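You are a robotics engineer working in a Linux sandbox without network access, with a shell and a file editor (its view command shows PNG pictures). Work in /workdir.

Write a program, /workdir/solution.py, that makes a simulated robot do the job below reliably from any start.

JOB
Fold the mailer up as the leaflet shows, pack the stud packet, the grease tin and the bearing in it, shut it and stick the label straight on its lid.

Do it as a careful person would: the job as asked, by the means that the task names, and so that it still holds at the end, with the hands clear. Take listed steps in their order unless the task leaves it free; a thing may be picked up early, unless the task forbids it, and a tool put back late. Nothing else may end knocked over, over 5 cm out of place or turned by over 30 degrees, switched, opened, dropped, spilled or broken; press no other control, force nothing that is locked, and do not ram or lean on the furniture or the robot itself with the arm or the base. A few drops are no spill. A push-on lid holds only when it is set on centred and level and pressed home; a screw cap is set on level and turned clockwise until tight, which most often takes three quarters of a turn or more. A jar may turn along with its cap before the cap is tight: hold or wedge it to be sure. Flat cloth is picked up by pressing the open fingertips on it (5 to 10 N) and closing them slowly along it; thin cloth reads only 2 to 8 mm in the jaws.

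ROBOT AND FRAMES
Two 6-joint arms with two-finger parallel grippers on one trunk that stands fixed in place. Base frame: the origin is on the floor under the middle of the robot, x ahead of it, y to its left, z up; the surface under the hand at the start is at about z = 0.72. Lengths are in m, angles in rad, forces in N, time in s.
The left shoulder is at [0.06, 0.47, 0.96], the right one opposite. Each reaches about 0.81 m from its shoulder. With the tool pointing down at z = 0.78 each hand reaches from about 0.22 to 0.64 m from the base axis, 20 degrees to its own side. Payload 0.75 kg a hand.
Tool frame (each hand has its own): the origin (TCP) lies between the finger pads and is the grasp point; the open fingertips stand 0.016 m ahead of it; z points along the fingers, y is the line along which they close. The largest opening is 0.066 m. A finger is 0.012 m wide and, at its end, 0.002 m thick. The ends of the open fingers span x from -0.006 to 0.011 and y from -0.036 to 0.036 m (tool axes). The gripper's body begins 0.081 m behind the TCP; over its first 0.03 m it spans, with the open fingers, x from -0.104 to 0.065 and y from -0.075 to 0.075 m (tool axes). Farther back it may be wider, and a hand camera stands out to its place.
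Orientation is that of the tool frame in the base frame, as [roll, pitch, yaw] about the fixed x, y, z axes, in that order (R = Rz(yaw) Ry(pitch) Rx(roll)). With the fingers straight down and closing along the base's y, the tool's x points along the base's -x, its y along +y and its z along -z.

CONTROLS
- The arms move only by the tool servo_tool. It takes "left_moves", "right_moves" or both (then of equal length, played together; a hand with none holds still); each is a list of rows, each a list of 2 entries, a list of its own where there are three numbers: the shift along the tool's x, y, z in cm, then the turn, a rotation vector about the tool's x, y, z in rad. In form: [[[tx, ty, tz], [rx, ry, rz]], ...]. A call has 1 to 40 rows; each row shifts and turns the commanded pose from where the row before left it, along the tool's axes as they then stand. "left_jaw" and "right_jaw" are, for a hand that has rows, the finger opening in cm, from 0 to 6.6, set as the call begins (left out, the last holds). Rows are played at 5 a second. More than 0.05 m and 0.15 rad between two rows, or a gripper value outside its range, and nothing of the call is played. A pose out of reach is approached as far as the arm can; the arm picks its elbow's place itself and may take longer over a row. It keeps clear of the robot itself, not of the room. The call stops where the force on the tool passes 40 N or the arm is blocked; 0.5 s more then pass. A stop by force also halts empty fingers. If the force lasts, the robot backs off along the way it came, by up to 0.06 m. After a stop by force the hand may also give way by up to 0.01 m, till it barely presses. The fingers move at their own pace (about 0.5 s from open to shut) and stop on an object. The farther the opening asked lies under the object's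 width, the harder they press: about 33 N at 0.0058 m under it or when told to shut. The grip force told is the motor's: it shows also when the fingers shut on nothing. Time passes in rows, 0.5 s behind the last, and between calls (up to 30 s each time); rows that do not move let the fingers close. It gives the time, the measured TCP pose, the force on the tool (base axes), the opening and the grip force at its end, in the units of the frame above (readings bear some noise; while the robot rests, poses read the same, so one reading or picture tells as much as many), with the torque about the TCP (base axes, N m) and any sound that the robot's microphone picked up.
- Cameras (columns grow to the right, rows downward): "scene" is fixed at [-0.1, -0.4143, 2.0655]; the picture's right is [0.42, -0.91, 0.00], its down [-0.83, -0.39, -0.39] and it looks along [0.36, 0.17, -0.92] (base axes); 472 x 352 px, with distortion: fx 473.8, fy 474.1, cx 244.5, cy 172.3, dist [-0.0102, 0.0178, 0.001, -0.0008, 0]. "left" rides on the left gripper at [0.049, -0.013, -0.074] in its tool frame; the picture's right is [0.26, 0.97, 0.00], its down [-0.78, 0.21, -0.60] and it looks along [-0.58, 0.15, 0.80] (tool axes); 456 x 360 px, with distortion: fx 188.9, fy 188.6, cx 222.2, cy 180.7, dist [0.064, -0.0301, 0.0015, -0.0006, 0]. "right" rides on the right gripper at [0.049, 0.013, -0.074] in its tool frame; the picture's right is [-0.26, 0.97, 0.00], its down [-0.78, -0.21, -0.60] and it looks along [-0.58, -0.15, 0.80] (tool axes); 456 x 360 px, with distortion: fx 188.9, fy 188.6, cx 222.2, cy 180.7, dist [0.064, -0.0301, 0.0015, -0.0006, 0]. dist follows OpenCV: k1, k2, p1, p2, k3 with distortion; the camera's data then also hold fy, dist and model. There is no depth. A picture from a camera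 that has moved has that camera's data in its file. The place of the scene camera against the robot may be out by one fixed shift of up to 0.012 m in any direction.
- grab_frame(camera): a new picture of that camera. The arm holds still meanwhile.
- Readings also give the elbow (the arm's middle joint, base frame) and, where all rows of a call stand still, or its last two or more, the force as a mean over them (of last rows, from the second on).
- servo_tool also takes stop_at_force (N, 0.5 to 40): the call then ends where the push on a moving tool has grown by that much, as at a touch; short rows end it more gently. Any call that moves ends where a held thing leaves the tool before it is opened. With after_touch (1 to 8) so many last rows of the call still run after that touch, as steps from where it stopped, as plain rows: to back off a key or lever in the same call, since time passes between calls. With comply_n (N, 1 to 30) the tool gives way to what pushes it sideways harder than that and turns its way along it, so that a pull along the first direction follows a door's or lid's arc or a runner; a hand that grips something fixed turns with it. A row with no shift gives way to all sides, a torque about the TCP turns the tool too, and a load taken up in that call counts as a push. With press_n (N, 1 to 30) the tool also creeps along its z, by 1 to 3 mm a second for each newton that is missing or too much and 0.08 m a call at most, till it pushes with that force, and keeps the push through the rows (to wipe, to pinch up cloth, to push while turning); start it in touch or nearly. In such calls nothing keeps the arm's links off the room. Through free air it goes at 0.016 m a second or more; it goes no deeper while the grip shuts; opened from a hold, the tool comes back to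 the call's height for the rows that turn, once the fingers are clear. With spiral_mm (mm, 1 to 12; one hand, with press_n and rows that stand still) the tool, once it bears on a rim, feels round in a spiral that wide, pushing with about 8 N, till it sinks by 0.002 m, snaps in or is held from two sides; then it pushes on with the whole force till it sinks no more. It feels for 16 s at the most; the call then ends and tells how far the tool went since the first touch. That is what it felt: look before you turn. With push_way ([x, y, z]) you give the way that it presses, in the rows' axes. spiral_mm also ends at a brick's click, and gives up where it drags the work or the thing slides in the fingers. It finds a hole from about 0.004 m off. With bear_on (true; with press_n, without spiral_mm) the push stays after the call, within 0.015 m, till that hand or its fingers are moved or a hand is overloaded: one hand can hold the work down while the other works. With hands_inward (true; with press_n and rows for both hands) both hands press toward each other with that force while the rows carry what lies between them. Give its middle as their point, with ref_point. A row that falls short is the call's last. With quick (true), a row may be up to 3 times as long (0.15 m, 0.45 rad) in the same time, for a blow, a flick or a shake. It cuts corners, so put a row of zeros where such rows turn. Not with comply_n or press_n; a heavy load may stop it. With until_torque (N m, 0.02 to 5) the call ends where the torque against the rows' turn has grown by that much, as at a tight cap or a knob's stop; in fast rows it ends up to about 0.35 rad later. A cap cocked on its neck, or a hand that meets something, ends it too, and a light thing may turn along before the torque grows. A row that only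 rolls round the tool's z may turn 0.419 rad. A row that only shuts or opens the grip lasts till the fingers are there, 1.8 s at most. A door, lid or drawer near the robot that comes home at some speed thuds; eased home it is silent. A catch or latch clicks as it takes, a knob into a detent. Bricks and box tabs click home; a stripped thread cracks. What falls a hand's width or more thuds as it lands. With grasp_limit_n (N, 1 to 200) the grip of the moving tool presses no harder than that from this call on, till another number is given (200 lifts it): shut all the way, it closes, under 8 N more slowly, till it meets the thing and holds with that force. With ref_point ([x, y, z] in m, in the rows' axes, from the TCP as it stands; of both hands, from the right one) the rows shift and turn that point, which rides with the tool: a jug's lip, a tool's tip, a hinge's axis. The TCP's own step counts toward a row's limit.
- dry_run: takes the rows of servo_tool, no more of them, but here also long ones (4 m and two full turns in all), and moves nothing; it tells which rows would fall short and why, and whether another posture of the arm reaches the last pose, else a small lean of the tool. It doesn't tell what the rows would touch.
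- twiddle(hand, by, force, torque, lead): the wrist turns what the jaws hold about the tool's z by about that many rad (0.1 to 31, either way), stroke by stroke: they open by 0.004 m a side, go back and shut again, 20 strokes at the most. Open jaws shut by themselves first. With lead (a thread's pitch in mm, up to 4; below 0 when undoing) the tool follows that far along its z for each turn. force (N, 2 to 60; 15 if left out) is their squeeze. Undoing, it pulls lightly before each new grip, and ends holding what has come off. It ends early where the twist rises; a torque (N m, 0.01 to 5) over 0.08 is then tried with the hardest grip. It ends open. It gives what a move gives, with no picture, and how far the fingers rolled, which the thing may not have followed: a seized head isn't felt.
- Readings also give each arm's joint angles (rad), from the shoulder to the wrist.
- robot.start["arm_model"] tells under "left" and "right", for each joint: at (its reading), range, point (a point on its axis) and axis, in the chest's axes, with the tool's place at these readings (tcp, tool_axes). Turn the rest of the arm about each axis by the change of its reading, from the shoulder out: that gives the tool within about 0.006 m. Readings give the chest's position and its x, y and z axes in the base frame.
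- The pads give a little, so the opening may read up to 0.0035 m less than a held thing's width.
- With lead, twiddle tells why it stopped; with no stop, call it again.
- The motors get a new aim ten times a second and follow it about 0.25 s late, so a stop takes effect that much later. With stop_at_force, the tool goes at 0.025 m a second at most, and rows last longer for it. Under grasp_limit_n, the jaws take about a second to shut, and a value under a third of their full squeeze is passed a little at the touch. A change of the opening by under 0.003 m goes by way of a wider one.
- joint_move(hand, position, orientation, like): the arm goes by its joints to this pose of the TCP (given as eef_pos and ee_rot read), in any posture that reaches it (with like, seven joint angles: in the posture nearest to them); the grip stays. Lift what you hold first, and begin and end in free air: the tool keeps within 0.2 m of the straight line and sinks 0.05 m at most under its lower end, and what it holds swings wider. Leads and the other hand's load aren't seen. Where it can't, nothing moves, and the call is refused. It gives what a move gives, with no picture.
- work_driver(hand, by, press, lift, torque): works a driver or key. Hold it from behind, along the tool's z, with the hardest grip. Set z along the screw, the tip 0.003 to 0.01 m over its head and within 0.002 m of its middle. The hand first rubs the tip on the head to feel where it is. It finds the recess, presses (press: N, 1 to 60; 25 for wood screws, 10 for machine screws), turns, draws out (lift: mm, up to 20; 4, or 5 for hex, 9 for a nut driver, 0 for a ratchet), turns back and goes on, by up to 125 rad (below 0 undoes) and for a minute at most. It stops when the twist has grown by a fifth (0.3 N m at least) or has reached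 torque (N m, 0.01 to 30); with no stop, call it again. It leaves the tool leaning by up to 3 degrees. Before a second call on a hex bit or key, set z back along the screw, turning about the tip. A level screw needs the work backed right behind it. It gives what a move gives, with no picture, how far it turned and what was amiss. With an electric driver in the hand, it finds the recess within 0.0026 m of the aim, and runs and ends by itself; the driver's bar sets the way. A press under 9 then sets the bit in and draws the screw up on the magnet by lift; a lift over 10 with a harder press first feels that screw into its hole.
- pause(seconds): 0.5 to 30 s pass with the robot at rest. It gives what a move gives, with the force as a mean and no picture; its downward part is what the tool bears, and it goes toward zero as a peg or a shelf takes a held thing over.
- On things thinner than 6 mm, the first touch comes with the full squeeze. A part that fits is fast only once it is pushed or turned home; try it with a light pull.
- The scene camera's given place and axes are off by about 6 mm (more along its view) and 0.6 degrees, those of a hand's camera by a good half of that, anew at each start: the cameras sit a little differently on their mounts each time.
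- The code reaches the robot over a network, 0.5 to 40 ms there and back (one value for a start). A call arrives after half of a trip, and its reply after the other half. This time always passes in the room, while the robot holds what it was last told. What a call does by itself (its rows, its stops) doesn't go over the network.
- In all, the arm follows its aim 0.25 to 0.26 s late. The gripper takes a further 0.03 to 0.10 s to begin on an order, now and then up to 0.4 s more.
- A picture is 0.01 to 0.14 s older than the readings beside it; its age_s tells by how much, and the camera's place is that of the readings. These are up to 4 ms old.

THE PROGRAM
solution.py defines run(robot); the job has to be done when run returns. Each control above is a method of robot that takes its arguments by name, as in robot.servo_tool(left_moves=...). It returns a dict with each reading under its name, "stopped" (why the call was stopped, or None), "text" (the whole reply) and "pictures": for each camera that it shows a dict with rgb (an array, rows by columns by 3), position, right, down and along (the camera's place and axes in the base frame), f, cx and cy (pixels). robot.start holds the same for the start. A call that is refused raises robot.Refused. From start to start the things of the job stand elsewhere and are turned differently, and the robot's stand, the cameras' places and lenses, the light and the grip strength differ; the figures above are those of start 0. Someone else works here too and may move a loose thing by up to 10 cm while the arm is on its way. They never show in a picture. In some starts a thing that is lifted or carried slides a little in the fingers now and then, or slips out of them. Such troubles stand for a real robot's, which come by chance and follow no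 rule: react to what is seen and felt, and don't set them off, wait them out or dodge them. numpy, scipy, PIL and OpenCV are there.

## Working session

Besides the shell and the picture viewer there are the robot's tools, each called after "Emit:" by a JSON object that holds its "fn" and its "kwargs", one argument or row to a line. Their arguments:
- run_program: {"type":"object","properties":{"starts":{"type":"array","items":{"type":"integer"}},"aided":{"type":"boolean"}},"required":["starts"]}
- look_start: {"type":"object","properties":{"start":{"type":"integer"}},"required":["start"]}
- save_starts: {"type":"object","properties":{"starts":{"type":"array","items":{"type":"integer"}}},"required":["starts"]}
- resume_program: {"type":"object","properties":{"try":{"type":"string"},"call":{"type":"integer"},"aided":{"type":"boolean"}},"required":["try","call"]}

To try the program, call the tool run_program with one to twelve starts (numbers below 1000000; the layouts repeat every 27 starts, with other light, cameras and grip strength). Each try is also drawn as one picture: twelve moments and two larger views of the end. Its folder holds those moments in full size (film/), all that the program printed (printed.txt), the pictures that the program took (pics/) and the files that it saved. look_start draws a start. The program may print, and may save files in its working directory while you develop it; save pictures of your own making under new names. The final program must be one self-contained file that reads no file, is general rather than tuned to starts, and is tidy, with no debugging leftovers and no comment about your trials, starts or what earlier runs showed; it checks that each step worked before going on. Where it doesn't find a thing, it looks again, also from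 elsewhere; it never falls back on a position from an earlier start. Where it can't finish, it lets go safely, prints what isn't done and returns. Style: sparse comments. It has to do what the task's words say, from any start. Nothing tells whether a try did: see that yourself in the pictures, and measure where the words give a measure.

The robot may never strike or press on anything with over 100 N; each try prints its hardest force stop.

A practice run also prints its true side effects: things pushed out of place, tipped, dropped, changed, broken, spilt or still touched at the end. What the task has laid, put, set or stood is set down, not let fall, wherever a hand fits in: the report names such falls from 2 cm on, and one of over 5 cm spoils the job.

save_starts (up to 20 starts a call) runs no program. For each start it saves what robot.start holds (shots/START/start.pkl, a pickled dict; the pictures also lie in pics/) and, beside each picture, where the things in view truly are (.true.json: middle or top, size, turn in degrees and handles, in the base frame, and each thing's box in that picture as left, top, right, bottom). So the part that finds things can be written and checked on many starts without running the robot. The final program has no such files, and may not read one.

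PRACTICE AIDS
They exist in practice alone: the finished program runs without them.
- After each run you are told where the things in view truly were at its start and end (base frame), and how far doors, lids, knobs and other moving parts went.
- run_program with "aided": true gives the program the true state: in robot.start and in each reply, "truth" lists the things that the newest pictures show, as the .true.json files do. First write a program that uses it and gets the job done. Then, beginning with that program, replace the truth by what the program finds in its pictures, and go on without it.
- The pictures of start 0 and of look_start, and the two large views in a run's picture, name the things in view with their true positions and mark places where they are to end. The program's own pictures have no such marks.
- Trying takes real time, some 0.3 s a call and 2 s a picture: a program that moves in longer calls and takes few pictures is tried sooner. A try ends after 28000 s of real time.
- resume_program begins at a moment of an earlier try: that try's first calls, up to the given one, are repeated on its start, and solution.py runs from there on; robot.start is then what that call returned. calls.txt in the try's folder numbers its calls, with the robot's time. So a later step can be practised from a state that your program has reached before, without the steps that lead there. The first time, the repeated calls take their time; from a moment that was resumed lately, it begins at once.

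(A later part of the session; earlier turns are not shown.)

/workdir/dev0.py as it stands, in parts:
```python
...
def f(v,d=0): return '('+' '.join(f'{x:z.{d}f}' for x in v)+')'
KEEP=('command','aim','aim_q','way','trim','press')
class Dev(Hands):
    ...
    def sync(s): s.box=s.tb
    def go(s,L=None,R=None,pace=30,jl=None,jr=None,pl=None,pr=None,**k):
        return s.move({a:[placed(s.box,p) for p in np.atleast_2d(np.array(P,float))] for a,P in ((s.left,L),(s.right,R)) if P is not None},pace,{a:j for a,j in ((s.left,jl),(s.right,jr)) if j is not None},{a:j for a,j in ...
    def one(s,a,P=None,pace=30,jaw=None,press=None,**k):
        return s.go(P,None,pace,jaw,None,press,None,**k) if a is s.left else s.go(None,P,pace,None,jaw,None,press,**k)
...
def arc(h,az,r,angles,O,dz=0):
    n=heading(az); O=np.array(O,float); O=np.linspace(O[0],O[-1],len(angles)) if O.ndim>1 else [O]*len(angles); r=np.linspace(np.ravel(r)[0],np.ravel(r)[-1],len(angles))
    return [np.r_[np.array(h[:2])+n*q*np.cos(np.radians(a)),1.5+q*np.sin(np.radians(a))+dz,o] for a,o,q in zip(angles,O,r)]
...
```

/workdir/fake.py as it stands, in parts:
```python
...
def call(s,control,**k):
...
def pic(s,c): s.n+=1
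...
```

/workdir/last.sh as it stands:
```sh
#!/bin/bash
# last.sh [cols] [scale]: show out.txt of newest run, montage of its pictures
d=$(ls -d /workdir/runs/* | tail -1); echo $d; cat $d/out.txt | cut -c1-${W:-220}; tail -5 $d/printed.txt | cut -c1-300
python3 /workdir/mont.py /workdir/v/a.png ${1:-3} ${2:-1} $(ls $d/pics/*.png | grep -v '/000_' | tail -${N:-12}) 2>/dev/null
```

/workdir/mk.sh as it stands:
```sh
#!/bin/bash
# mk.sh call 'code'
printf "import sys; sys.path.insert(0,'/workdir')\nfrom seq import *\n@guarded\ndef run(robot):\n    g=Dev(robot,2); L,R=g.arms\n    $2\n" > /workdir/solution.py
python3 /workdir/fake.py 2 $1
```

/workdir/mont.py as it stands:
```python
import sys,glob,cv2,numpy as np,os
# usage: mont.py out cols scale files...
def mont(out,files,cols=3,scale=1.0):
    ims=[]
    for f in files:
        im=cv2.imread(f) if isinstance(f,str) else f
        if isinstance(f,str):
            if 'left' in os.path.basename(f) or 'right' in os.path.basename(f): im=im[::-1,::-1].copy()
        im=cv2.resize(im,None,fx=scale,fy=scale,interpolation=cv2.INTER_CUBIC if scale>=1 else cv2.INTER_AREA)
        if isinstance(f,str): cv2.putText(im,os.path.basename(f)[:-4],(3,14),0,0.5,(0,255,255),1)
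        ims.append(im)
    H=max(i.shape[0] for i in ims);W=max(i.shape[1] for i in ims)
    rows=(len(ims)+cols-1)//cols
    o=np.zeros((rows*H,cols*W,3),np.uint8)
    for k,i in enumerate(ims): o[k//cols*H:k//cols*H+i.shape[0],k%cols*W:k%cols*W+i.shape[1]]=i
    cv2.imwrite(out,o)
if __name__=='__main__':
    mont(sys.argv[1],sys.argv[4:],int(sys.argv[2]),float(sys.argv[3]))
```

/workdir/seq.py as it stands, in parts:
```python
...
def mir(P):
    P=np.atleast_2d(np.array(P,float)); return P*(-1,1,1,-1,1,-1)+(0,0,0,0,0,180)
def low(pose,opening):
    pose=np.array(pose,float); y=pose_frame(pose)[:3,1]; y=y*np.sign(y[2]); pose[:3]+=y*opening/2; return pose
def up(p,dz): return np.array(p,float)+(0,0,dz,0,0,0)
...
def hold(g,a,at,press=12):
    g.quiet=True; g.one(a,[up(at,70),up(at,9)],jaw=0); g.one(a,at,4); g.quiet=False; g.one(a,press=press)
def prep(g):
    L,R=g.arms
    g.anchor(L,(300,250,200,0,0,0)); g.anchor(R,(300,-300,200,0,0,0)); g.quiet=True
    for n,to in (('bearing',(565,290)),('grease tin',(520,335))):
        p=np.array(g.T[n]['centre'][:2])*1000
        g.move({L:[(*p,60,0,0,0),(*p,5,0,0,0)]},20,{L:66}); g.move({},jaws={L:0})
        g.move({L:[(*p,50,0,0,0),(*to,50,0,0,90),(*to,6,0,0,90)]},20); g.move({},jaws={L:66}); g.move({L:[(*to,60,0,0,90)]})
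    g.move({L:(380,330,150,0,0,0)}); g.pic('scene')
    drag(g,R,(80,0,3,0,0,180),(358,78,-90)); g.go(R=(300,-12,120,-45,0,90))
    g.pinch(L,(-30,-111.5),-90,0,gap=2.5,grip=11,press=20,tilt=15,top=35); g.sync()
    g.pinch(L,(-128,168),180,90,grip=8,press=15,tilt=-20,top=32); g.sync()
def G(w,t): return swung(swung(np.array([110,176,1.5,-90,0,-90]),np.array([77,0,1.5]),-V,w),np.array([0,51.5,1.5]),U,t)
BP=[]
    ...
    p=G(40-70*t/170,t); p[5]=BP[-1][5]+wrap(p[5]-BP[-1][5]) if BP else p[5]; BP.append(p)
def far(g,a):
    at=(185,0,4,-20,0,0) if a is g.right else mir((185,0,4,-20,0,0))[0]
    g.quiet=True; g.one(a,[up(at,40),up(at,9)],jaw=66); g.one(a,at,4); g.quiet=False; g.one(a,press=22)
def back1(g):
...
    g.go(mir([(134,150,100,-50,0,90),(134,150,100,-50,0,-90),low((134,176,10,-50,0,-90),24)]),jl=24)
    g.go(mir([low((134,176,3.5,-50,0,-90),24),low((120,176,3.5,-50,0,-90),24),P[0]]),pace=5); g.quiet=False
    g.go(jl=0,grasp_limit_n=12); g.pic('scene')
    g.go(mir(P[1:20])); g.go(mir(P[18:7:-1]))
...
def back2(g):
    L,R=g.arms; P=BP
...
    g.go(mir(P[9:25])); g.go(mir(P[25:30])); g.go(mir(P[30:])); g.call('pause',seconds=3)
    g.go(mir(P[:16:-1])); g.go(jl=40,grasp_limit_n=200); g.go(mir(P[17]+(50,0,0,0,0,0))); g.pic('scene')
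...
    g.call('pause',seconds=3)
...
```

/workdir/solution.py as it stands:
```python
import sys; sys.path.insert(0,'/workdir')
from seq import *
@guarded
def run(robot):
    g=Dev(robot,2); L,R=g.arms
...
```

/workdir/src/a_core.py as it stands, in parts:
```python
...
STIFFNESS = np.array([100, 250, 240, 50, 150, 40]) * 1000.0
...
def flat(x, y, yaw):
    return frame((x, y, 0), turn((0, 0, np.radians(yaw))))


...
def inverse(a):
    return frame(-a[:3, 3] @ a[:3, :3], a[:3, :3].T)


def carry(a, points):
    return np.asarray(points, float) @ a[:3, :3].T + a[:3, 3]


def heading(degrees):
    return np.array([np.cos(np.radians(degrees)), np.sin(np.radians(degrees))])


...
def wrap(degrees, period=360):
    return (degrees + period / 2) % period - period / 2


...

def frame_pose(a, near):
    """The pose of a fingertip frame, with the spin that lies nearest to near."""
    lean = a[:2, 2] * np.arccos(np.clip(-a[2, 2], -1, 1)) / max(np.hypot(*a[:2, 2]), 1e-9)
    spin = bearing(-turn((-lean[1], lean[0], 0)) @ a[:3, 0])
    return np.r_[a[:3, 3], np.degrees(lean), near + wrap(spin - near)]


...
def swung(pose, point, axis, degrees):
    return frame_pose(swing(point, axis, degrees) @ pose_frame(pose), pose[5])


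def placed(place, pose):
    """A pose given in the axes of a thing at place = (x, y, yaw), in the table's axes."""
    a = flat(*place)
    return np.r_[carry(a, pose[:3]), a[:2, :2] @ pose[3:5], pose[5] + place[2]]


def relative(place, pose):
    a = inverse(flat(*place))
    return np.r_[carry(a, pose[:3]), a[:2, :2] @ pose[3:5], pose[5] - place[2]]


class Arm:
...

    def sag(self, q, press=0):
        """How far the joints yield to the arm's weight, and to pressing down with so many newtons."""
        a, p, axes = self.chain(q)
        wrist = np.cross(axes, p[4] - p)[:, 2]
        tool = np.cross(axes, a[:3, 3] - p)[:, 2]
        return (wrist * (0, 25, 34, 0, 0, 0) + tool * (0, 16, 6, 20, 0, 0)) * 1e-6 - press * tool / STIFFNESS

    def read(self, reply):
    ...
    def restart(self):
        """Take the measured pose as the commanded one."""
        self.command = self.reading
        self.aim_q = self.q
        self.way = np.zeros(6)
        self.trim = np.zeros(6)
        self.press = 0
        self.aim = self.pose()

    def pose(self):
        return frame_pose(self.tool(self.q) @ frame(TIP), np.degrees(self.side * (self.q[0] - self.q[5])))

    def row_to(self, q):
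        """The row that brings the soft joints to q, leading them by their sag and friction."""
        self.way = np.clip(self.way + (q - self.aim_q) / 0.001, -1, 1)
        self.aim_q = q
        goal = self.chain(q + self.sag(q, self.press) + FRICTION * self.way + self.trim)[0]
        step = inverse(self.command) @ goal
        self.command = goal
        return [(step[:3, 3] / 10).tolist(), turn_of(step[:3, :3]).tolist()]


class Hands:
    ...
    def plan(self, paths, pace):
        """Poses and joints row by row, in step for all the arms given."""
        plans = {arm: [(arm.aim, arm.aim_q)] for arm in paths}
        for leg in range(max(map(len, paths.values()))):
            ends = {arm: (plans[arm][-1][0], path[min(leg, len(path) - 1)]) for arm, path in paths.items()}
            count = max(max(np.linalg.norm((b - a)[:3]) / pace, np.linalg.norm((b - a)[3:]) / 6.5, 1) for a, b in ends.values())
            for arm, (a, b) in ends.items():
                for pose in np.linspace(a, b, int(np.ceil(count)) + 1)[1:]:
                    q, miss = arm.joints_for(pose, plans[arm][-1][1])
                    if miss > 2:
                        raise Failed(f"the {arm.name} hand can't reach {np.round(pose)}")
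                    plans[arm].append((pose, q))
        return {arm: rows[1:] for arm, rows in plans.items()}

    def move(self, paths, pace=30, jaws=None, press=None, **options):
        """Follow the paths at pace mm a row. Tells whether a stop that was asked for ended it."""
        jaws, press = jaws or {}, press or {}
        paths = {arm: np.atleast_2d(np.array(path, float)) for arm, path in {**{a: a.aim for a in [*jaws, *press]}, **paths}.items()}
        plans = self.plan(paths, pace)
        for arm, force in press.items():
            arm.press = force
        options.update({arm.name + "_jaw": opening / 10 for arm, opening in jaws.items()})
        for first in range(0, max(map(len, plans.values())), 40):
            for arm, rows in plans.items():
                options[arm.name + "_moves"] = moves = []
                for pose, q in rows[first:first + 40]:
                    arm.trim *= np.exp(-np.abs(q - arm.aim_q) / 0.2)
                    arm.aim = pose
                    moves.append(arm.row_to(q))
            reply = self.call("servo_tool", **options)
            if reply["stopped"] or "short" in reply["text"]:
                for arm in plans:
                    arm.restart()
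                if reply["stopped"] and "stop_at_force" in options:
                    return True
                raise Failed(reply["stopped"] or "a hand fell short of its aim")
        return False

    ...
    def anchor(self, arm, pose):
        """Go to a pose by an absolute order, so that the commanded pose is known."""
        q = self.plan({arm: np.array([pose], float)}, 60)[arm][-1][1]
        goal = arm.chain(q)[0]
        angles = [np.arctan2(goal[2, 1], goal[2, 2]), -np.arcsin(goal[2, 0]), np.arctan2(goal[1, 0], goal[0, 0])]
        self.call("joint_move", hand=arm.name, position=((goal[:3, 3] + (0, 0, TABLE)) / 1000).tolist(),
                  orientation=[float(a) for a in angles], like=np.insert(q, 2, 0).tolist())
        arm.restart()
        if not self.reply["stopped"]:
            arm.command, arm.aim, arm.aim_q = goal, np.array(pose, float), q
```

```bash
cd /workdir && W=700 ./last.sh 2 1.3
```

```text
/workdir/runs/022_start2
left hand would fall short: row 29, 30, 31, 32, 33, 34, 35, 36, 37, 38, 39, 40 (row 29: the arm would meet the robot's body; short by 0.004 m and 0.0 rad; no clear posture reaches the last pose from here)
66 5 0 [198, 234, 258, 276, 234, 234]
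66 5 -90 [210, 246, 276, 294, 246, 294]
66 5 -180 [366, 366, 366, 366, 288, 288]
66 70 0 [180, 186, 198, 228, 198, 234]
66 70 -90 [210, 228, 246, 282, 234, 246]
66 70 -180 [366, 366, 366, 366, 204, 288]
0 5 0 [198, 234, 258, 276, 234, 234]
0 5 -90 [210, 246, 276, 294, 246, 294]
0 5 -180 [366, 366, 366, 366, 288, 288]
0 70 0 [180, 186, 198, 228, 198, 234]
0 70 -90 [174, 192, 210, 282, 198, 246]
0 70 -180 [366, 366, 366, 366, 204, 288]
```

```bash
cd /workdir
python3 - <<'E'
s=open('seq.py').read()
i=s.index("def front1(g)")
s=s[:i]+'''def back1(g):
    L,R=g.arms; P=BP; H=(65,-5,4,-45,0,90)
    hold(g,R,H,15); g.sync(); g.quiet=True
    g.go(mir([(134,150,100,-50,0,90),(134,150,100,-50,0,-90),low((134,176,10,-50,0,-90),24)]),jl=24)
    g.go(mir([low((134,176,3.5,-50,0,-90),24),low((120,176,3.5,-50,0,-90),24),P[0]]),pace=5); g.quiet=False
    g.go(jl=0,grasp_limit_n=12); g.pic('scene')
    g.go(mir(P[1:20])); g.go(mir(P[18:7:-1]))
    g.box=np.array([425,50,-90.]); g.go(mir(P[8]),H,pr=7,pace=10)
def back2(g):
    L,R=g.arms; P=BP
    g.go(R=[(70,-5,15,-45,0,90),(150,0,40,-45,0,90)],pr=0,pace=15); far(g,R); g.sync(); g.pic('scene')
    g.go(mir(P[9:25])); g.go(mir(P[25:30])); g.go(mir(P[30:])); g.call('pause',seconds=3)
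    g.go(mir(P[:16:-1])); g.go(jl=40,grasp_limit_n=200); g.go(mir(P[17]+(50,0,0,0,0,0))); g.pic('scene')
def front(g):
    L,R=g.arms; O=(8,28,180); g.sync()
    g.go([(-170,-40,130,60,0,180),(-60,-100,80,*O),(55,-118,40,*O),(55,-118,10,*O)],jl=0); g.go((55,-118,4,*O),pace=4)
    for a in ((3,12),(25,35),(45,55),(65,75,90),(105,120,135),(150,165)): g.go(arc((55,-51.5),-90,[np.interp(x,(3,12,45,75,165),(58,53,46,45,45)) for x in a],a,O),pace=8)
    g.call('pause',seconds=3)
    g.go(arc((55,-51.5),-90,45,(150,130,110,90,60),O)+[(55,-90,110,*O)],pace=15); g.pic('scene'); g.call('pause',seconds=.5)
'''
open('seq.py','w').write(s)
E
./mk.sh 34 'back1(g); back2(g); front(g)'
```

```text
EXC Failed("the left hand can't reach [337. 132.  90.  22. -18.  90.]") [('run', 55), ('run', 6), ('front', 46), ('go', 38), ('move', 224), ('plan', 216)]
dry ok
```

```bash
cd /workdir && sed -i 's/O=(8,28,180)/O=(8,28,0)/; s/(-170,-40,130,60,0,180)/(-190,-40,130,60,0,180),(-170,-80,130,20,10,0)/; s/(55,/(40,/g' seq.py && ./mk.sh 34 'back1(g); back2(g); front(g)'
```

```text
joint jump left (333 154 100 21 -13 -90) (54 14 122 -26 24 -10) (6 4 -2 -17 0 20)
dry ok
```

Emit:
{"fn": "resume_program", "kwargs": {
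  "try": "020_start2",
  "call": 34,
  "aided": true
}}

```text
start 2: the program ran to its end; ended at 163 s after 36 calls; force stops 0; side effects: kit box right inner is still touched; picture: runs/023_start2/film.png
truly, at the start (base frame, m): mailer middle [0.304, -0.015, 0.721], turned -96.0 degrees; stud packet middle [0.252, 0.296, 0.728], turned -146.0 degrees; mailer inside top [0.308, -0.015, 0.723], turned -96.0 degrees; grease tin middle [0.475, 0.259, 0.728], turned -122.0 degrees; bearing middle [0.42, 0.137, 0.728], turned 145.0 degrees; label middle [0.411, -0.496, 0.795], turned -84.0 degrees; mailer right back ear middle [0.373, -0.131, 0.721], turned to 0.0 degrees (shut 90.0, open 0.0); mailer right lid wing middle [0.455, -0.131, 0.721], turned to 0.0 degrees (shut 90.0, open 0.0); mailer right wall top middle [0.288, -0.167, 0.721], turned to -0.0 degrees (shut 90.0, open 0.0); mailer right inner wall middle [0.284, -0.2, 0.721], turned to -0.0 degrees (shut 90.0, open 0.0); mailer right outer wall middle [0.291, -0.133, 0.721], turned to -0.0 degrees (shut 90.0, open 0.0); mailer back wall middle [0.386, -0.024, 0.721], turned to -0.0 degrees (shut 90.0, open 0.0); mailer left inner wall middle [0.324, 0.17, 0.721], turned to -0.0 degrees (shut 90.0, open 0.0); mailer lid middle [0.466, -0.032, 0.721], turned to -0.0 degrees (shut 90.0, open 0.0); mailer left wall top middle [0.321, 0.137, 0.721], turned to -0.0 degrees (shut 90.0, open 0.0); mailer right front ear middle [0.213, -0.113, 0.721], turned to -0.0 degrees (shut 90.0, open 0.0)
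truly, at the end (base frame, m): mailer middle [0.464, 0.05, 0.722], turned -104.0 degrees; stud packet middle [0.252, 0.296, 0.728], turned -146.0 degrees; mailer inside top [0.468, 0.049, 0.723], turned -104.0 degrees; grease tin middle [0.525, 0.334, 0.728], turned -32.0 degrees; bearing middle [0.572, 0.284, 0.728], turned -124.0 degrees; label middle [0.411, -0.496, 0.795], turned -84.0 degrees; mailer right inner wall middle [0.419, -0.13, 0.721], turned to 0.6 degrees (shut 90.0, open 0.0); mailer right wall top middle [0.427, -0.098, 0.721], turned to 0.2 degrees (shut 90.0, open 0.0); mailer right outer wall middle [0.435, -0.066, 0.722], turned to -1.0 degrees (shut 90.0, open 0.0); mailer right back ear middle [0.496, -0.069, 0.75], turned to -1.1 degrees (shut 90.0, open 0.0); mailer right front ear middle [0.369, -0.037, 0.744], turned to -0.3 degrees (shut 90.0, open 0.0); mailer front wall middle [0.395, 0.067, 0.744], turned to 47.9 degrees (shut 90.0, open 0.0); mailer right lid wing middle [0.5, -0.061, 0.831], turned to 0.6 degrees (shut 90.0, open 0.0); mailer lid middle [0.524, 0.035, 0.831], turned to 19.9 degrees (shut 90.0, open 0.0); mailer back wall middle [0.522, 0.036, 0.752], turned to 75.7 degrees (shut 90.0, open 0.0); mailer left front ear middle [0.421, 0.171, 0.743], turned to 0.3 degrees (shut 90.0, open 0.0)
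truly, parts that move: mailer right back ear turns from 90 (shut) to 0 (open) degrees: 0 at the start, -12.4 to 0.1 on the way, -1.1 at the end; mailer right lid wing turns from 90 (shut) to 0 (open) degrees: 0 at the start, 0 to 0.6 on the way, 0.6 at the end; mailer right wall top turns from 90 (shut) to 0 (open) degrees: -0 at the start, -0.5 to 1.1 on the way, 0.2 at the end; mailer right inner wall turns from 90 (shut) to 0 (open) degrees: -0 at the start, -0 to 1.5 on the way, 0.6 at the end; mailer right outer wall turns from 90 (shut) to 0 (open) degrees: -0 at the start, -3.6 to 2.6 on the way, -1 at the end; mailer back wall turns from 90 (shut) to 0 (open) degrees: -0 at the start, -0 to 81.4 on the way, 75.7 at the end; mailer left inner wall turns from 90 (shut) to 0 (open) degrees: -0 at the start, -0 to -0 on the way, 0 at the end; mailer lid turns from 90 (shut) to 0 (open) degrees: -0 at the start, -0.1 to 19.9 on the way, 19.9 at the end
```

```bash
cd /workdir && N=2 ./last.sh 2 1.3
```

```text
/workdir/runs/023_start2
resumed at 34
#37 R(65 -5 4) e(-1 0 -2) F(0 0 14) fw=14 llw=14  
#40 L(-102 176 23) e(1 2 1) F(0 -1 -2) o2 llw=40  
  pic 41 scene 
#42 L(-110 40 125) e(0 4 6) F(3 2 9) o2 M(-1 -3 2) bw=81 llw=2  
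#43 L(-107 138 92) e(-3 2 -2) F(-2 -5 3) o2 M(-1 -2 2) bw=35 llw=22 l=4  
#44 L(-107 138 92) e(-2 2 0) F(-2 -4 2) o2 R(65 -5 4) e(-9 -13 -1) F(2 -7 11) M(-10 -7 -2) llw=25  
#45 R(150 0 40) e(0 0 -2) F(-2 4 -4) M(-10 -6 -2)  
#48 R(185 0 4) e(0 0 -1) F(2 -2 21) M(-10 -6 -2)  
  pic 49 scene 
#50 L(-110 -6 112) e(1 2 10) F(-2 0 8) o2 M(0 -2 1)t1 llw=-7 l=13 row=-4  
#51 L(-108 -44 82) e(1 0 5) F(-2 0 4) o3 M(1 4 -1) lbe=-2 llw=-14 rbe=-2 row=-0  
#52 L(-105 -71 30) e(-2 8 5) F(-5 2 5) o7 M(1 4 -1) lbe=-9 llw=-20 rbe=-9  
#53 M(1 4 -1) lbe=-12 rbe=-12  
#54 L(-110 59 126) e(3 2 4) F(1 0 4) o3 M(1 3 -1)t1 lbe=-1 llw=7 l=17 rbe=-1 row=-3  
#55 L(-110 59 126) e(3 1 2) F(1 -1 0) o40 M(1 3 -1) llw=2 l=20 row=-1  
#56 L(-160 59 126) e(0 -1 -3) F(1 3 -3) o40 M(1 3 -1)  
  pic 57 scene M(1 3 -1)
#58 L(-35 -104 70) e(0 -1 1) F(-3 -1 0) fw=11  
#59 L(40 -118 10) e(2 0 3) F(-2 -1 2) bw=76  
#60 L(40 -118 4) e(2 0 2) F(-3 -1 3)   
#61 L(40 -103 13) e(2 -7 -4) F(-1 -3 -3) fw=15  
#62 L(40 -91 29) e(0 -9 -8) F(-3 -4 -3) M(1 9 -2)t2 fw=26 row=2  
#63 L(40 -78 39) e(-2 -10 -9) F(-5 -6 -3) M(2 19 -5)t3 fw=34  
#64 L(40 -52 46) e(0 -7 -2) F(-11 -9 7) M(6 35 -9)t3 fw=56  
#65 L(40 -20 33) e(10 -11 1) F(-5 -7 4) M(6 36 -9) fw=85 row=-0  
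#66 L(40 -8 13) e(13 -17 0) F(-5 -10 5) M(7 41 -11)  
#67 M(7 42 -11) fw=87  
#68 L(40 -90 110) e(0 0 -4) F(0 0 -2) M(7 42 -11) fw=48  
  pic 69 scene M(7 42 -11)
#70 M(7 42 -11)  
```

```bash
cd /workdir
python3 - <<'E'
s=open('src/a_core.py').read()
s=s.replace('''def frame_pose(''','''def full(pose):
    return np.r_[pose, np.zeros(9 - len(pose))]


def shifted(pose, *by):
    return full(pose) + full(by)


def pushing(pose, *force):
    return np.r_[pose[:6], force]


def frame_pose(''')
s=s.replace("near + wrap(spin - near)]","near + wrap(spin - near), 0, 0, 0]")
s=s.replace('''    a = flat(*place)
    return np.r_[carry(a, pose[:3]), a[:2, :2] @ pose[3:5], pose[5] + place[2]]''','''    a, pose = flat(*place), full(pose)
    return np.r_[carry(a, pose[:3]), a[:2, :2] @ pose[3:5], pose[5] + place[2], a[:3, :3] @ pose[6:]]''')
s=s.replace('''    a = inverse(flat(*place))
    return np.r_[carry(a, pose[:3]), a[:2, :2] @ pose[3:5], pose[5] - place[2]]''','''    return placed((*inverse(flat(*place))[:2, 3], -place[2]), pose)''')
s=s.replace('''    def sag(self, q, press=0):
        """How far the joints yield to the arm's weight, and to pressing down with so many newtons."""''','''    def sag(self, q, push):
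        """How far the joints yield to the arm's weight and to the hand's push."""''')
s=s.replace("tool = np.cross(axes, a[:3, 3] - p)[:, 2]","tool = np.cross(axes, a[:3, 3] - p)").replace("tool * (0, 16, 6, 20, 0, 0)) * 1e-6 - press * tool / STIFFNESS","tool[:, 2] * (0, 16, 6, 20, 0, 0)) * 1e-6 + tool @ push / STIFFNESS")
s=s.replace("        self.press = 0\n","").replace("self.sag(q, self.press)","self.sag(q, self.aim[6:])")
s=s.replace(" press=None,","").replace("jaws, press = jaws or {}, press or {}","jaws = jaws or {}").replace("[*jaws, *press]","jaws").replace("        for arm, force in press.items():\n            arm.press = force\n","")
s=s.replace("np.atleast_2d(np.array(path, float)) for","[full(p) for p in ([path] if np.isscalar(path[0]) else path)] for").replace("(b - a)[3:])","(b - a)[3:6])")
s=s.replace("np.array([pose], float)","[full(pose)]").replace("np.array(pose, float), q","full(pose), q")
open('src/a_core.py','w').write(s)
s=open('dev0.py').read()
s=s.replace(",'press')",")")
i=s.index("    def go("); j=s.index("def arc")
s=s[:i]+'''    def go(s,L=None,R=None,pace=30,jl=None,jr=None,**k):
        return s.move({a:[placed(s.box,p) for p in ([P] if np.isscalar(P[0]) else P)] for a,P in ((s.left,L),(s.right,R)) if P is not None},pace,{a:j for a,j in ((s.left,jl),(s.right,jr)) if j is not None},**k)
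    def one(s,a,P=None,pace=30,jaw=None,**k):
        return s.go(P,None,pace,jaw,None,**k) if a is s.left else s.go(None,P,pace,None,jaw,**k)
    def pinch(s,a,edge,az,spin,tilt=0,top=30,gap=4,grip=8,press=15,l0=-2.4):
        n=np.r_[heading(az),0]; ax=np.cross(n,(0,0,1)); piv=np.r_[edge,3]+n*(gap-66)
        p0=np.r_[piv+n*33,0,0,spin]; p0=swung(p0,piv,n,tilt); p0[2]+=5*abs(np.sin(np.radians(tilt)))
        P=lambda phi,dz,F=0:shifted(swung(p0,piv+n*gap/2,ax,phi),0,0,dz,0,0,0,0,0,-F)
        q=s.quiet; s.quiet=True
        s.one(a,[P(l0,60),P(l0,7)],jaw=66); s.one(a,[P(l0,0),P(l0,0,press/2),P(l0,0,press)],3); s.one(a,jaw=0,grasp_limit_n=grip); s.quiet=False
        s.one(a,[P(x,-1,press) for x in np.linspace(0,top,8)],3)
        s.quiet=True; s.one(a,P(top,0,3),jaw=66,grasp_limit_n=200); s.quiet=False; s.one(a,[P(top,30),P(0,80)],15); s.quiet=q
'''+s[j:]
open('dev0.py','w').write(s)
s=open('seq.py').read()
s=s.replace("    P=np.atleast_2d(np.array(P,float)); return P*(-1,1,1,-1,1,-1)+(0,0,0,0,0,180)","    return full(P)*(-1,1,1,-1,1,-1,-1,1,1)+full((0,0,0,0,0,180)) if np.isscalar(P[0]) else [mir(p) for p in P]")
i=s.index("def up("); j=s.index("def prep")
s=s[:i]+'''def up(p,dz): return shifted(p,0,0,dz)
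def dn(p,F,Fu=0,Fv=0): return pushing(p,Fu,Fv,-F)
def drag(g,a,at,to):
    g.quiet=True; g.one(a,[up(at,70),up(at,9)],jaw=66); g.one(a,[at,dn(at,8)],4)
    g.box=np.array(to,float); g.one(a,dn(at,8),10); g.quiet=False; g.one(a,[at,up(at,70)],15); g.sync()
def hold(g,a,at,press=12,jaw=0):
    g.quiet=True; g.one(a,[up(at,70),up(at,9)],jaw=jaw); g.quiet=False; g.one(a,[at,dn(at,press/2),dn(at,press)],4)
def farc(h,az,angles,rs,O,M):
    out=[]
    for a in angles:
        r=np.interp(a,*rs); F=np.interp(a,*M)/r; t=np.radians(a)
        out.append(pushing(arc(h,az,r,[a],O(a))[0],*(-heading(az)*F*np.sin(t)),F*np.cos(t)))
    return out
'''+s[j:]
s=s.replace("(358,78,-90)","(382,78,-90)").replace("tilt=-20","tilt=-25")
i=s.index("def far(g")
s=s[:i]+'''FAR=(185,0,4,-20,0,0)
def front(g):
    L,R=g.arms; H=(45,45,4,-40,0,90); hold(g,R,H,20); g.sync(); O=lambda a:(20,np.interp(a,(10,60),(0,20)),0); u=10
    g.go([(-60,-80,80,*O(0)),(u,-116,40,*O(0)),(u,-116,10,*O(0))],jl=0); g.go((u,-116,4,*O(0)),pace=4); g.pic('scene')
    A=lambda a,M=((10,39),(0,380)):farc((u,-51.5),-90,a,((3,12,45,75,165),(60,56,47,45,45)),O,M)
    for a in ((3,12,25,35),(45,55,65,75,90),(105,120,135),(150,160)):
        P=A(a); g.go(P,[dn(H,20,0,-p[7]) for p in P],pace=8)
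    for F in (10,20,30): g.go(dn(A([170])[0],F),dn(H,15))
    g.go(A((150,130,110,90,60),((85,170),(0,380)))+[(u,-90,110,*O(90))],pace=15)
H1=(65,8,4,-45,0,90)
def back1(g):
    L,R=g.arms; P=BP; g.go(R=(45,45,30,-40,0,90),pace=10)
    hold(g,R,H1,15); g.sync(); g.quiet=True
    g.go(mir([(134,150,100,-50,0,90),(134,150,100,-50,0,-90),low((134,176,10,-50,0,-90),24)]),jl=24)
    g.go(mir([low((134,176,3.5,-50,0,-90),24),low((120,176,3.5,-50,0,-90),24),P[0]]),pace=5); g.quiet=False
    g.go(jl=0,grasp_limit_n=12); g.pic('scene')
    g.go(mir(P[1:20])); g.go(mir(P[18:7:-1]))
def back2(g):
    L,R=g.arms; P=BP
    g.go(R=[(70,8,15,-45,0,90),(150,8,60,-45,0,90)],pace=15); hold(g,R,FAR,22,66); g.sync(); g.pic('scene')
    g.go(mir(P[9:25])); g.go(mir(P[25:30])); g.call('pause',seconds=10)
    g.go(mir(P[28:14:-1])); g.go(jl=40,grasp_limit_n=200); g.go(mir(shifted(P[15],50))); g.pic('scene'); g.call('pause',seconds=.5)
'''
open('seq.py','w').write(s)
E
rm states/*; ./mk.sh 0 'prep(g); front(g); back1(g); back2(g)'
```

```text
Traceback (most recent call last):
  File "/workdir/fake.py", line 32, in <module>
    import runpy; runpy.run_path('/workdir/solution.py')['run'](R); print('dry ok')
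                  ~~~~~~~~~~~~~~^^^^^^^^^^^^^^^^^^^^^^^^
  File "/workdir/solution.py", line 2, in <module>
    from seq import *
  File "/workdir/seq.py", line 34, in <module>
    p=G(40-70*t/170,t); p[5]=BP[-1][5]+wrap(p[5]-BP[-1][5]) if BP else p[5]; BP.append(p)
  File "/workdir/seq.py", line 31, in G
    def G(w,t): return swung(swung(np.array([110,176,1.5,-90,0,-90]),np.array([77,0,1.5]),-V,w),np.array([0,51.5,1.5]),U,t)
                       ~~~~~^^^^^^^^^^^^^^^^^^^^^^^^^^^^^^^^^^^^^^^^^^^^^^^^^^^^^^^^^^^^^^^^^^^^^^^^^^^^^^^^^^^^^^^^^^^^^^^
  File "/workdir/src/a_core.py", line 101, in swung
    return frame_pose(swing(point, axis, degrees) @ pose_frame(pose), pose[5])
                                                    ~~~~~~~~~~^^^^^^
  File "/workdir/src/a_core.py", line 72, in pose_frame
    lean_x, lean_y, spin = np.radians(pose[3:])
    ^^^^^^^^^^^^^^^^^^^^
ValueError: too many values to unpack (expected 3)
```

```bash
cd /workdir && sed -i 's/np.radians(pose\[3:\])/np.radians(pose[3:6])/' src/a_core.py && ./mk.sh 0 'prep(g); front(g); back1(g); back2(g)'
```

```text
dry ok
```

Emit:
{"fn": "run_program", "kwargs": {
  "starts": [2],
  "aided": true
}}

```text
start 2: the program ran to its end; ended at 70 s after 28 calls; force stops 0; side effects: kit box lid is still touched; picture: runs/024_start2/film.png
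truly, at the start (base frame, m): mailer middle [0.304, -0.015, 0.721], turned -96.0 degrees; stud packet middle [0.252, 0.296, 0.728], turned -146.0 degrees; mailer inside top [0.308, -0.015, 0.723], turned -96.0 degrees; grease tin middle [0.475, 0.259, 0.728], turned -122.0 degrees; bearing middle [0.42, 0.137, 0.728], turned 145.0 degrees; label middle [0.411, -0.496, 0.795], turned -84.0 degrees; mailer right back ear middle [0.373, -0.131, 0.721], turned to 0.0 degrees (shut 90.0, open 0.0); mailer right lid wing middle [0.455, -0.131, 0.721], turned to 0.0 degrees (shut 90.0, open 0.0); mailer right wall top middle [0.288, -0.167, 0.721], turned to -0.0 degrees (shut 90.0, open 0.0); mailer right inner wall middle [0.284, -0.2, 0.721], turned to -0.0 degrees (shut 90.0, open 0.0); mailer right outer wall middle [0.291, -0.133, 0.721], turned to -0.0 degrees (shut 90.0, open 0.0); mailer back wall middle [0.386, -0.024, 0.721], turned to -0.0 degrees (shut 90.0, open 0.0); mailer left inner wall middle [0.324, 0.17, 0.721], turned to -0.0 degrees (shut 90.0, open 0.0); mailer lid middle [0.466, -0.032, 0.721], turned to -0.0 degrees (shut 90.0, open 0.0); mailer left wall top middle [0.321, 0.137, 0.721], turned to -0.0 degrees (shut 90.0, open 0.0); mailer right front ear middle [0.213, -0.113, 0.721], turned to -0.0 degrees (shut 90.0, open 0.0)
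truly, at the end (base frame, m): mailer middle [0.402, 0.064, 0.722], turned -91.0 degrees; stud packet middle [0.252, 0.296, 0.728], turned -146.0 degrees; mailer inside top [0.406, 0.064, 0.723], turned -91.0 degrees; grease tin middle [0.524, 0.334, 0.728], turned -31.0 degrees; bearing middle [0.571, 0.287, 0.728], turned -125.0 degrees; mailer left lid wing middle [0.567, 0.159, 0.722], turned to 0.2 degrees (shut 90.0, open 0.0); mailer left back ear middle [0.485, 0.17, 0.722], turned to 0.3 degrees (shut 90.0, open 0.0); mailer lid middle [0.564, 0.06, 0.721], turned to 0.0 degrees (shut 90.0, open 0.0); mailer tuck flap middle [0.641, 0.058, 0.722], turned to 0.1 degrees (shut 90.0, open 0.0); mailer back wall middle [0.484, 0.062, 0.722], turned to -0.0 degrees (shut 90.0, open 0.0); mailer left outer wall middle [0.405, 0.183, 0.722], turned to 0.0 degrees (shut 90.0, open 0.0); mailer left wall top middle [0.406, 0.217, 0.722], turned to -0.0 degrees (shut 90.0, open 0.0); mailer left inner wall middle [0.407, 0.25, 0.722], turned to 0.0 degrees (shut 90.0, open 0.0); mailer right inner wall middle [0.398, -0.122, 0.722], turned to -0.0 degrees (shut 90.0, open 0.0); mailer right lid wing middle [0.562, -0.039, 0.722], turned to 0.1 degrees (shut 90.0, open 0.0); mailer right wall top middle [0.398, -0.089, 0.722], turned to -0.0 degrees (shut 90.0, open 0.0)
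truly, parts that move: mailer right back ear turns from 90 (shut) to 0 (open) degrees: 0 at the start, 0 to 0.1 on the way, 0.1 at the end; mailer right lid wing turns from 90 (shut) to 0 (open) degrees: 0 at the start, 0 to 0.1 on the way, 0.1 at the end; mailer right wall top turns from 90 (shut) to 0 (open) degrees: -0 at the start, -0 to -0 on the way, -0 at the end; mailer right inner wall turns from 90 (shut) to 0 (open) degrees: -0 at the start, -0 to -0 on the way, -0 at the end; mailer right outer wall turns from 90 (shut) to 0 (open) degrees: -0 at the start, -0 to -0 on the way, 0 at the end; mailer back wall turns from 90 (shut) to 0 (open) degrees: -0 at the start, -0 to 0.1 on the way, -0 at the end; mailer left inner wall turns from 90 (shut) to 0 (open) degrees: -0 at the start, -0 to -0 on the way, 0 at the end; mailer lid turns from 90 (shut) to 0 (open) degrees: -0 at the start, -0 to -0 on the way, 0 at the end
```

```bash
cd /workdir && N=2 ./last.sh 2 1.3
```

```text
/workdir/runs/024_start2
#1   
#2   
  pic 14 scene 
#18 R(80 0 73) e(1 1 -3) F(0 1 -2) M(14 -13 0)  
#19 R(300 -12 120) e(0 1 0) F(-2 4 -2)   
#23 L(-30 -75 21) e(-9 -8 -17) F(0 -4 5) M(-8 2 -2)  
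#25 L(-30 -81 84) e(1 -2 -1) F(4 2 -2) M(2 31 -2)  
EXC Failed("the left hand can't reach [571. 151.  18.  27.  25.  -8.   0.   0. -15.]") [('run', 55), ('run', 6), ('prep', 30), ('pinch', 47), ('one', 40), ('go', 38), ('move', 234), ('plan', 226)]
```

```bash
cd /workdir && python3 - <<'E'
s=open('dev0.py').read()
s=s.replace("s.one(a,[P(l0,60),P(l0,7)],jaw=66); s.one(a,[P(l0,0),P(l0,0,press/2),P(l0,0,press)],3); s.one(a,jaw=0,grasp_limit_n=grip); s.quiet=False",
"s.quiet=False; s.fine=1; s.one(a,[P(l0,60),P(l0,7)],jaw=66); s.one(a,P(l0,0),3); s.pic(a.name); s.one(a,[P(l0,0,press/2),P(l0,0,press)],3); s.pic(a.name); s.fine=0; s.one(a,jaw=0,grasp_limit_n=grip); assert a.opening>55")
open('dev0.py','w').write(s)
s=open('seq.py').read()
s=s.replace("    g.pinch(L,(-30,","def pinches(g):\n    L,R=g.arms\n    g.pinch(L,(-30,")
open('seq.py','w').write(s)
E
./mk.sh 19 'pinches(g); front(g); back1(g); back2(g)'
```

```text
dry ok
```

Emit:
{"fn": "resume_program", "kwargs": {
  "try": "024_start2",
  "call": 19,
  "aided": true
}}

```text
start 2: the program ran to its end; ended at 54 s after 6 calls; force stops 0; side effects: kit box front is still touched; picture: runs/025_start2/film.png
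truly, at the start (base frame, m): mailer middle [0.304, -0.015, 0.721], turned -96.0 degrees; stud packet middle [0.252, 0.296, 0.728], turned -146.0 degrees; mailer inside top [0.308, -0.015, 0.723], turned -96.0 degrees; grease tin middle [0.475, 0.259, 0.728], turned -122.0 degrees; bearing middle [0.42, 0.137, 0.728], turned 145.0 degrees; label middle [0.411, -0.496, 0.795], turned -84.0 degrees; mailer right back ear middle [0.373, -0.131, 0.721], turned to 0.0 degrees (shut 90.0, open 0.0); mailer right lid wing middle [0.455, -0.131, 0.721], turned to 0.0 degrees (shut 90.0, open 0.0); mailer right wall top middle [0.288, -0.167, 0.721], turned to -0.0 degrees (shut 90.0, open 0.0); mailer right inner wall middle [0.284, -0.2, 0.721], turned to -0.0 degrees (shut 90.0, open 0.0); mailer right outer wall middle [0.291, -0.133, 0.721], turned to -0.0 degrees (shut 90.0, open 0.0); mailer back wall middle [0.386, -0.024, 0.721], turned to -0.0 degrees (shut 90.0, open 0.0); mailer left inner wall middle [0.324, 0.17, 0.721], turned to -0.0 degrees (shut 90.0, open 0.0); mailer lid middle [0.466, -0.032, 0.721], turned to -0.0 degrees (shut 90.0, open 0.0); mailer left wall top middle [0.321, 0.137, 0.721], turned to -0.0 degrees (shut 90.0, open 0.0); mailer right front ear middle [0.213, -0.113, 0.721], turned to -0.0 degrees (shut 90.0, open 0.0)
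truly, at the end (base frame, m): mailer middle [0.389, 0.061, 0.722], turned -91.0 degrees; stud packet middle [0.252, 0.296, 0.728], turned -146.0 degrees; mailer inside top [0.393, 0.06, 0.723], turned -91.0 degrees; grease tin middle [0.524, 0.334, 0.728], turned -31.0 degrees; bearing middle [0.571, 0.287, 0.728], turned -125.0 degrees; mailer front wall middle [0.307, 0.062, 0.722], turned to -0.3 degrees (shut 90.0, open 0.0); mailer left front ear middle [0.31, 0.169, 0.722], turned to 0.2 degrees (shut 90.0, open 0.0); mailer right front ear middle [0.307, -0.046, 0.722], turned to 0.0 degrees (shut 90.0, open 0.0); mailer left outer wall middle [0.391, 0.18, 0.722], turned to 0.2 degrees (shut 90.0, open 0.0); mailer left wall top middle [0.391, 0.213, 0.722], turned to -0.0 degrees (shut 90.0, open 0.0); mailer right inner wall middle [0.387, -0.125, 0.722], turned to 0.0 degrees (shut 90.0, open 0.0); mailer right outer wall middle [0.388, -0.058, 0.722], turned to -0.1 degrees (shut 90.0, open 0.0); mailer left inner wall middle [0.392, 0.246, 0.722], turned to -0.0 degrees (shut 90.0, open 0.0); mailer back wall middle [0.471, 0.059, 0.722], turned to 0.0 degrees (shut 90.0, open 0.0); mailer left back ear middle [0.471, 0.167, 0.722], turned to 0.3 degrees (shut 90.0, open 0.0); mailer right wall top middle [0.387, -0.092, 0.722], turned to 0.0 degrees (shut 90.0, open 0.0)
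truly, parts that move: mailer right back ear turns from 90 (shut) to 0 (open) degrees: 0 at the start, 0 to 0.1 on the way, 0.1 at the end; mailer right lid wing turns from 90 (shut) to 0 (open) degrees: 0 at the start, 0 to 0 on the way, 0 at the end; mailer right wall top turns from 90 (shut) to 0 (open) degrees: -0 at the start, -0 to -0 on the way, 0 at the end; mailer right inner wall turns from 90 (shut) to 0 (open) degrees: -0 at the start, -0 to -0 on the way, 0 at the end; mailer right outer wall turns from 90 (shut) to 0 (open) degrees: -0 at the start, -0.1 to -0 on the way, -0.1 at the end; mailer back wall turns from 90 (shut) to 0 (open) degrees: -0 at the start, -0 to -0 on the way, 0 at the end; mailer left inner wall turns from 90 (shut) to 0 (open) degrees: -0 at the start, -0 to -0 on the way, -0 at the end; mailer lid turns from 90 (shut) to 0 (open) degrees: -0 at the start, -0 to -0 on the way, -0 at the end
```

```bash
cd /workdir && N=2 ./last.sh 2 1.3
```

```text
/workdir/runs/025_start2
#1 L(-30 -81 10) e(4.1 4.4 9.9 0.7 1.3) F(-2 -2 2)   
#2 L(-30 -81 3) e(4.4 4.6 9.2 0.9 1.2) F(-1 -3 2)   
  pic 3 left 
#4 L(-30 -81 3) e(1.2 2.7 2.4 0.1 0.9) F(0 0 16)   
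  pic 5 left 
#6 L(-30 -81 3) e(4 -9 0) F(-3 -7 18) M(3 20 -1)  
EXC AssertionError() [('run', 55), ('run', 6), ('pinches', 31), ('pinch', 46)]
```

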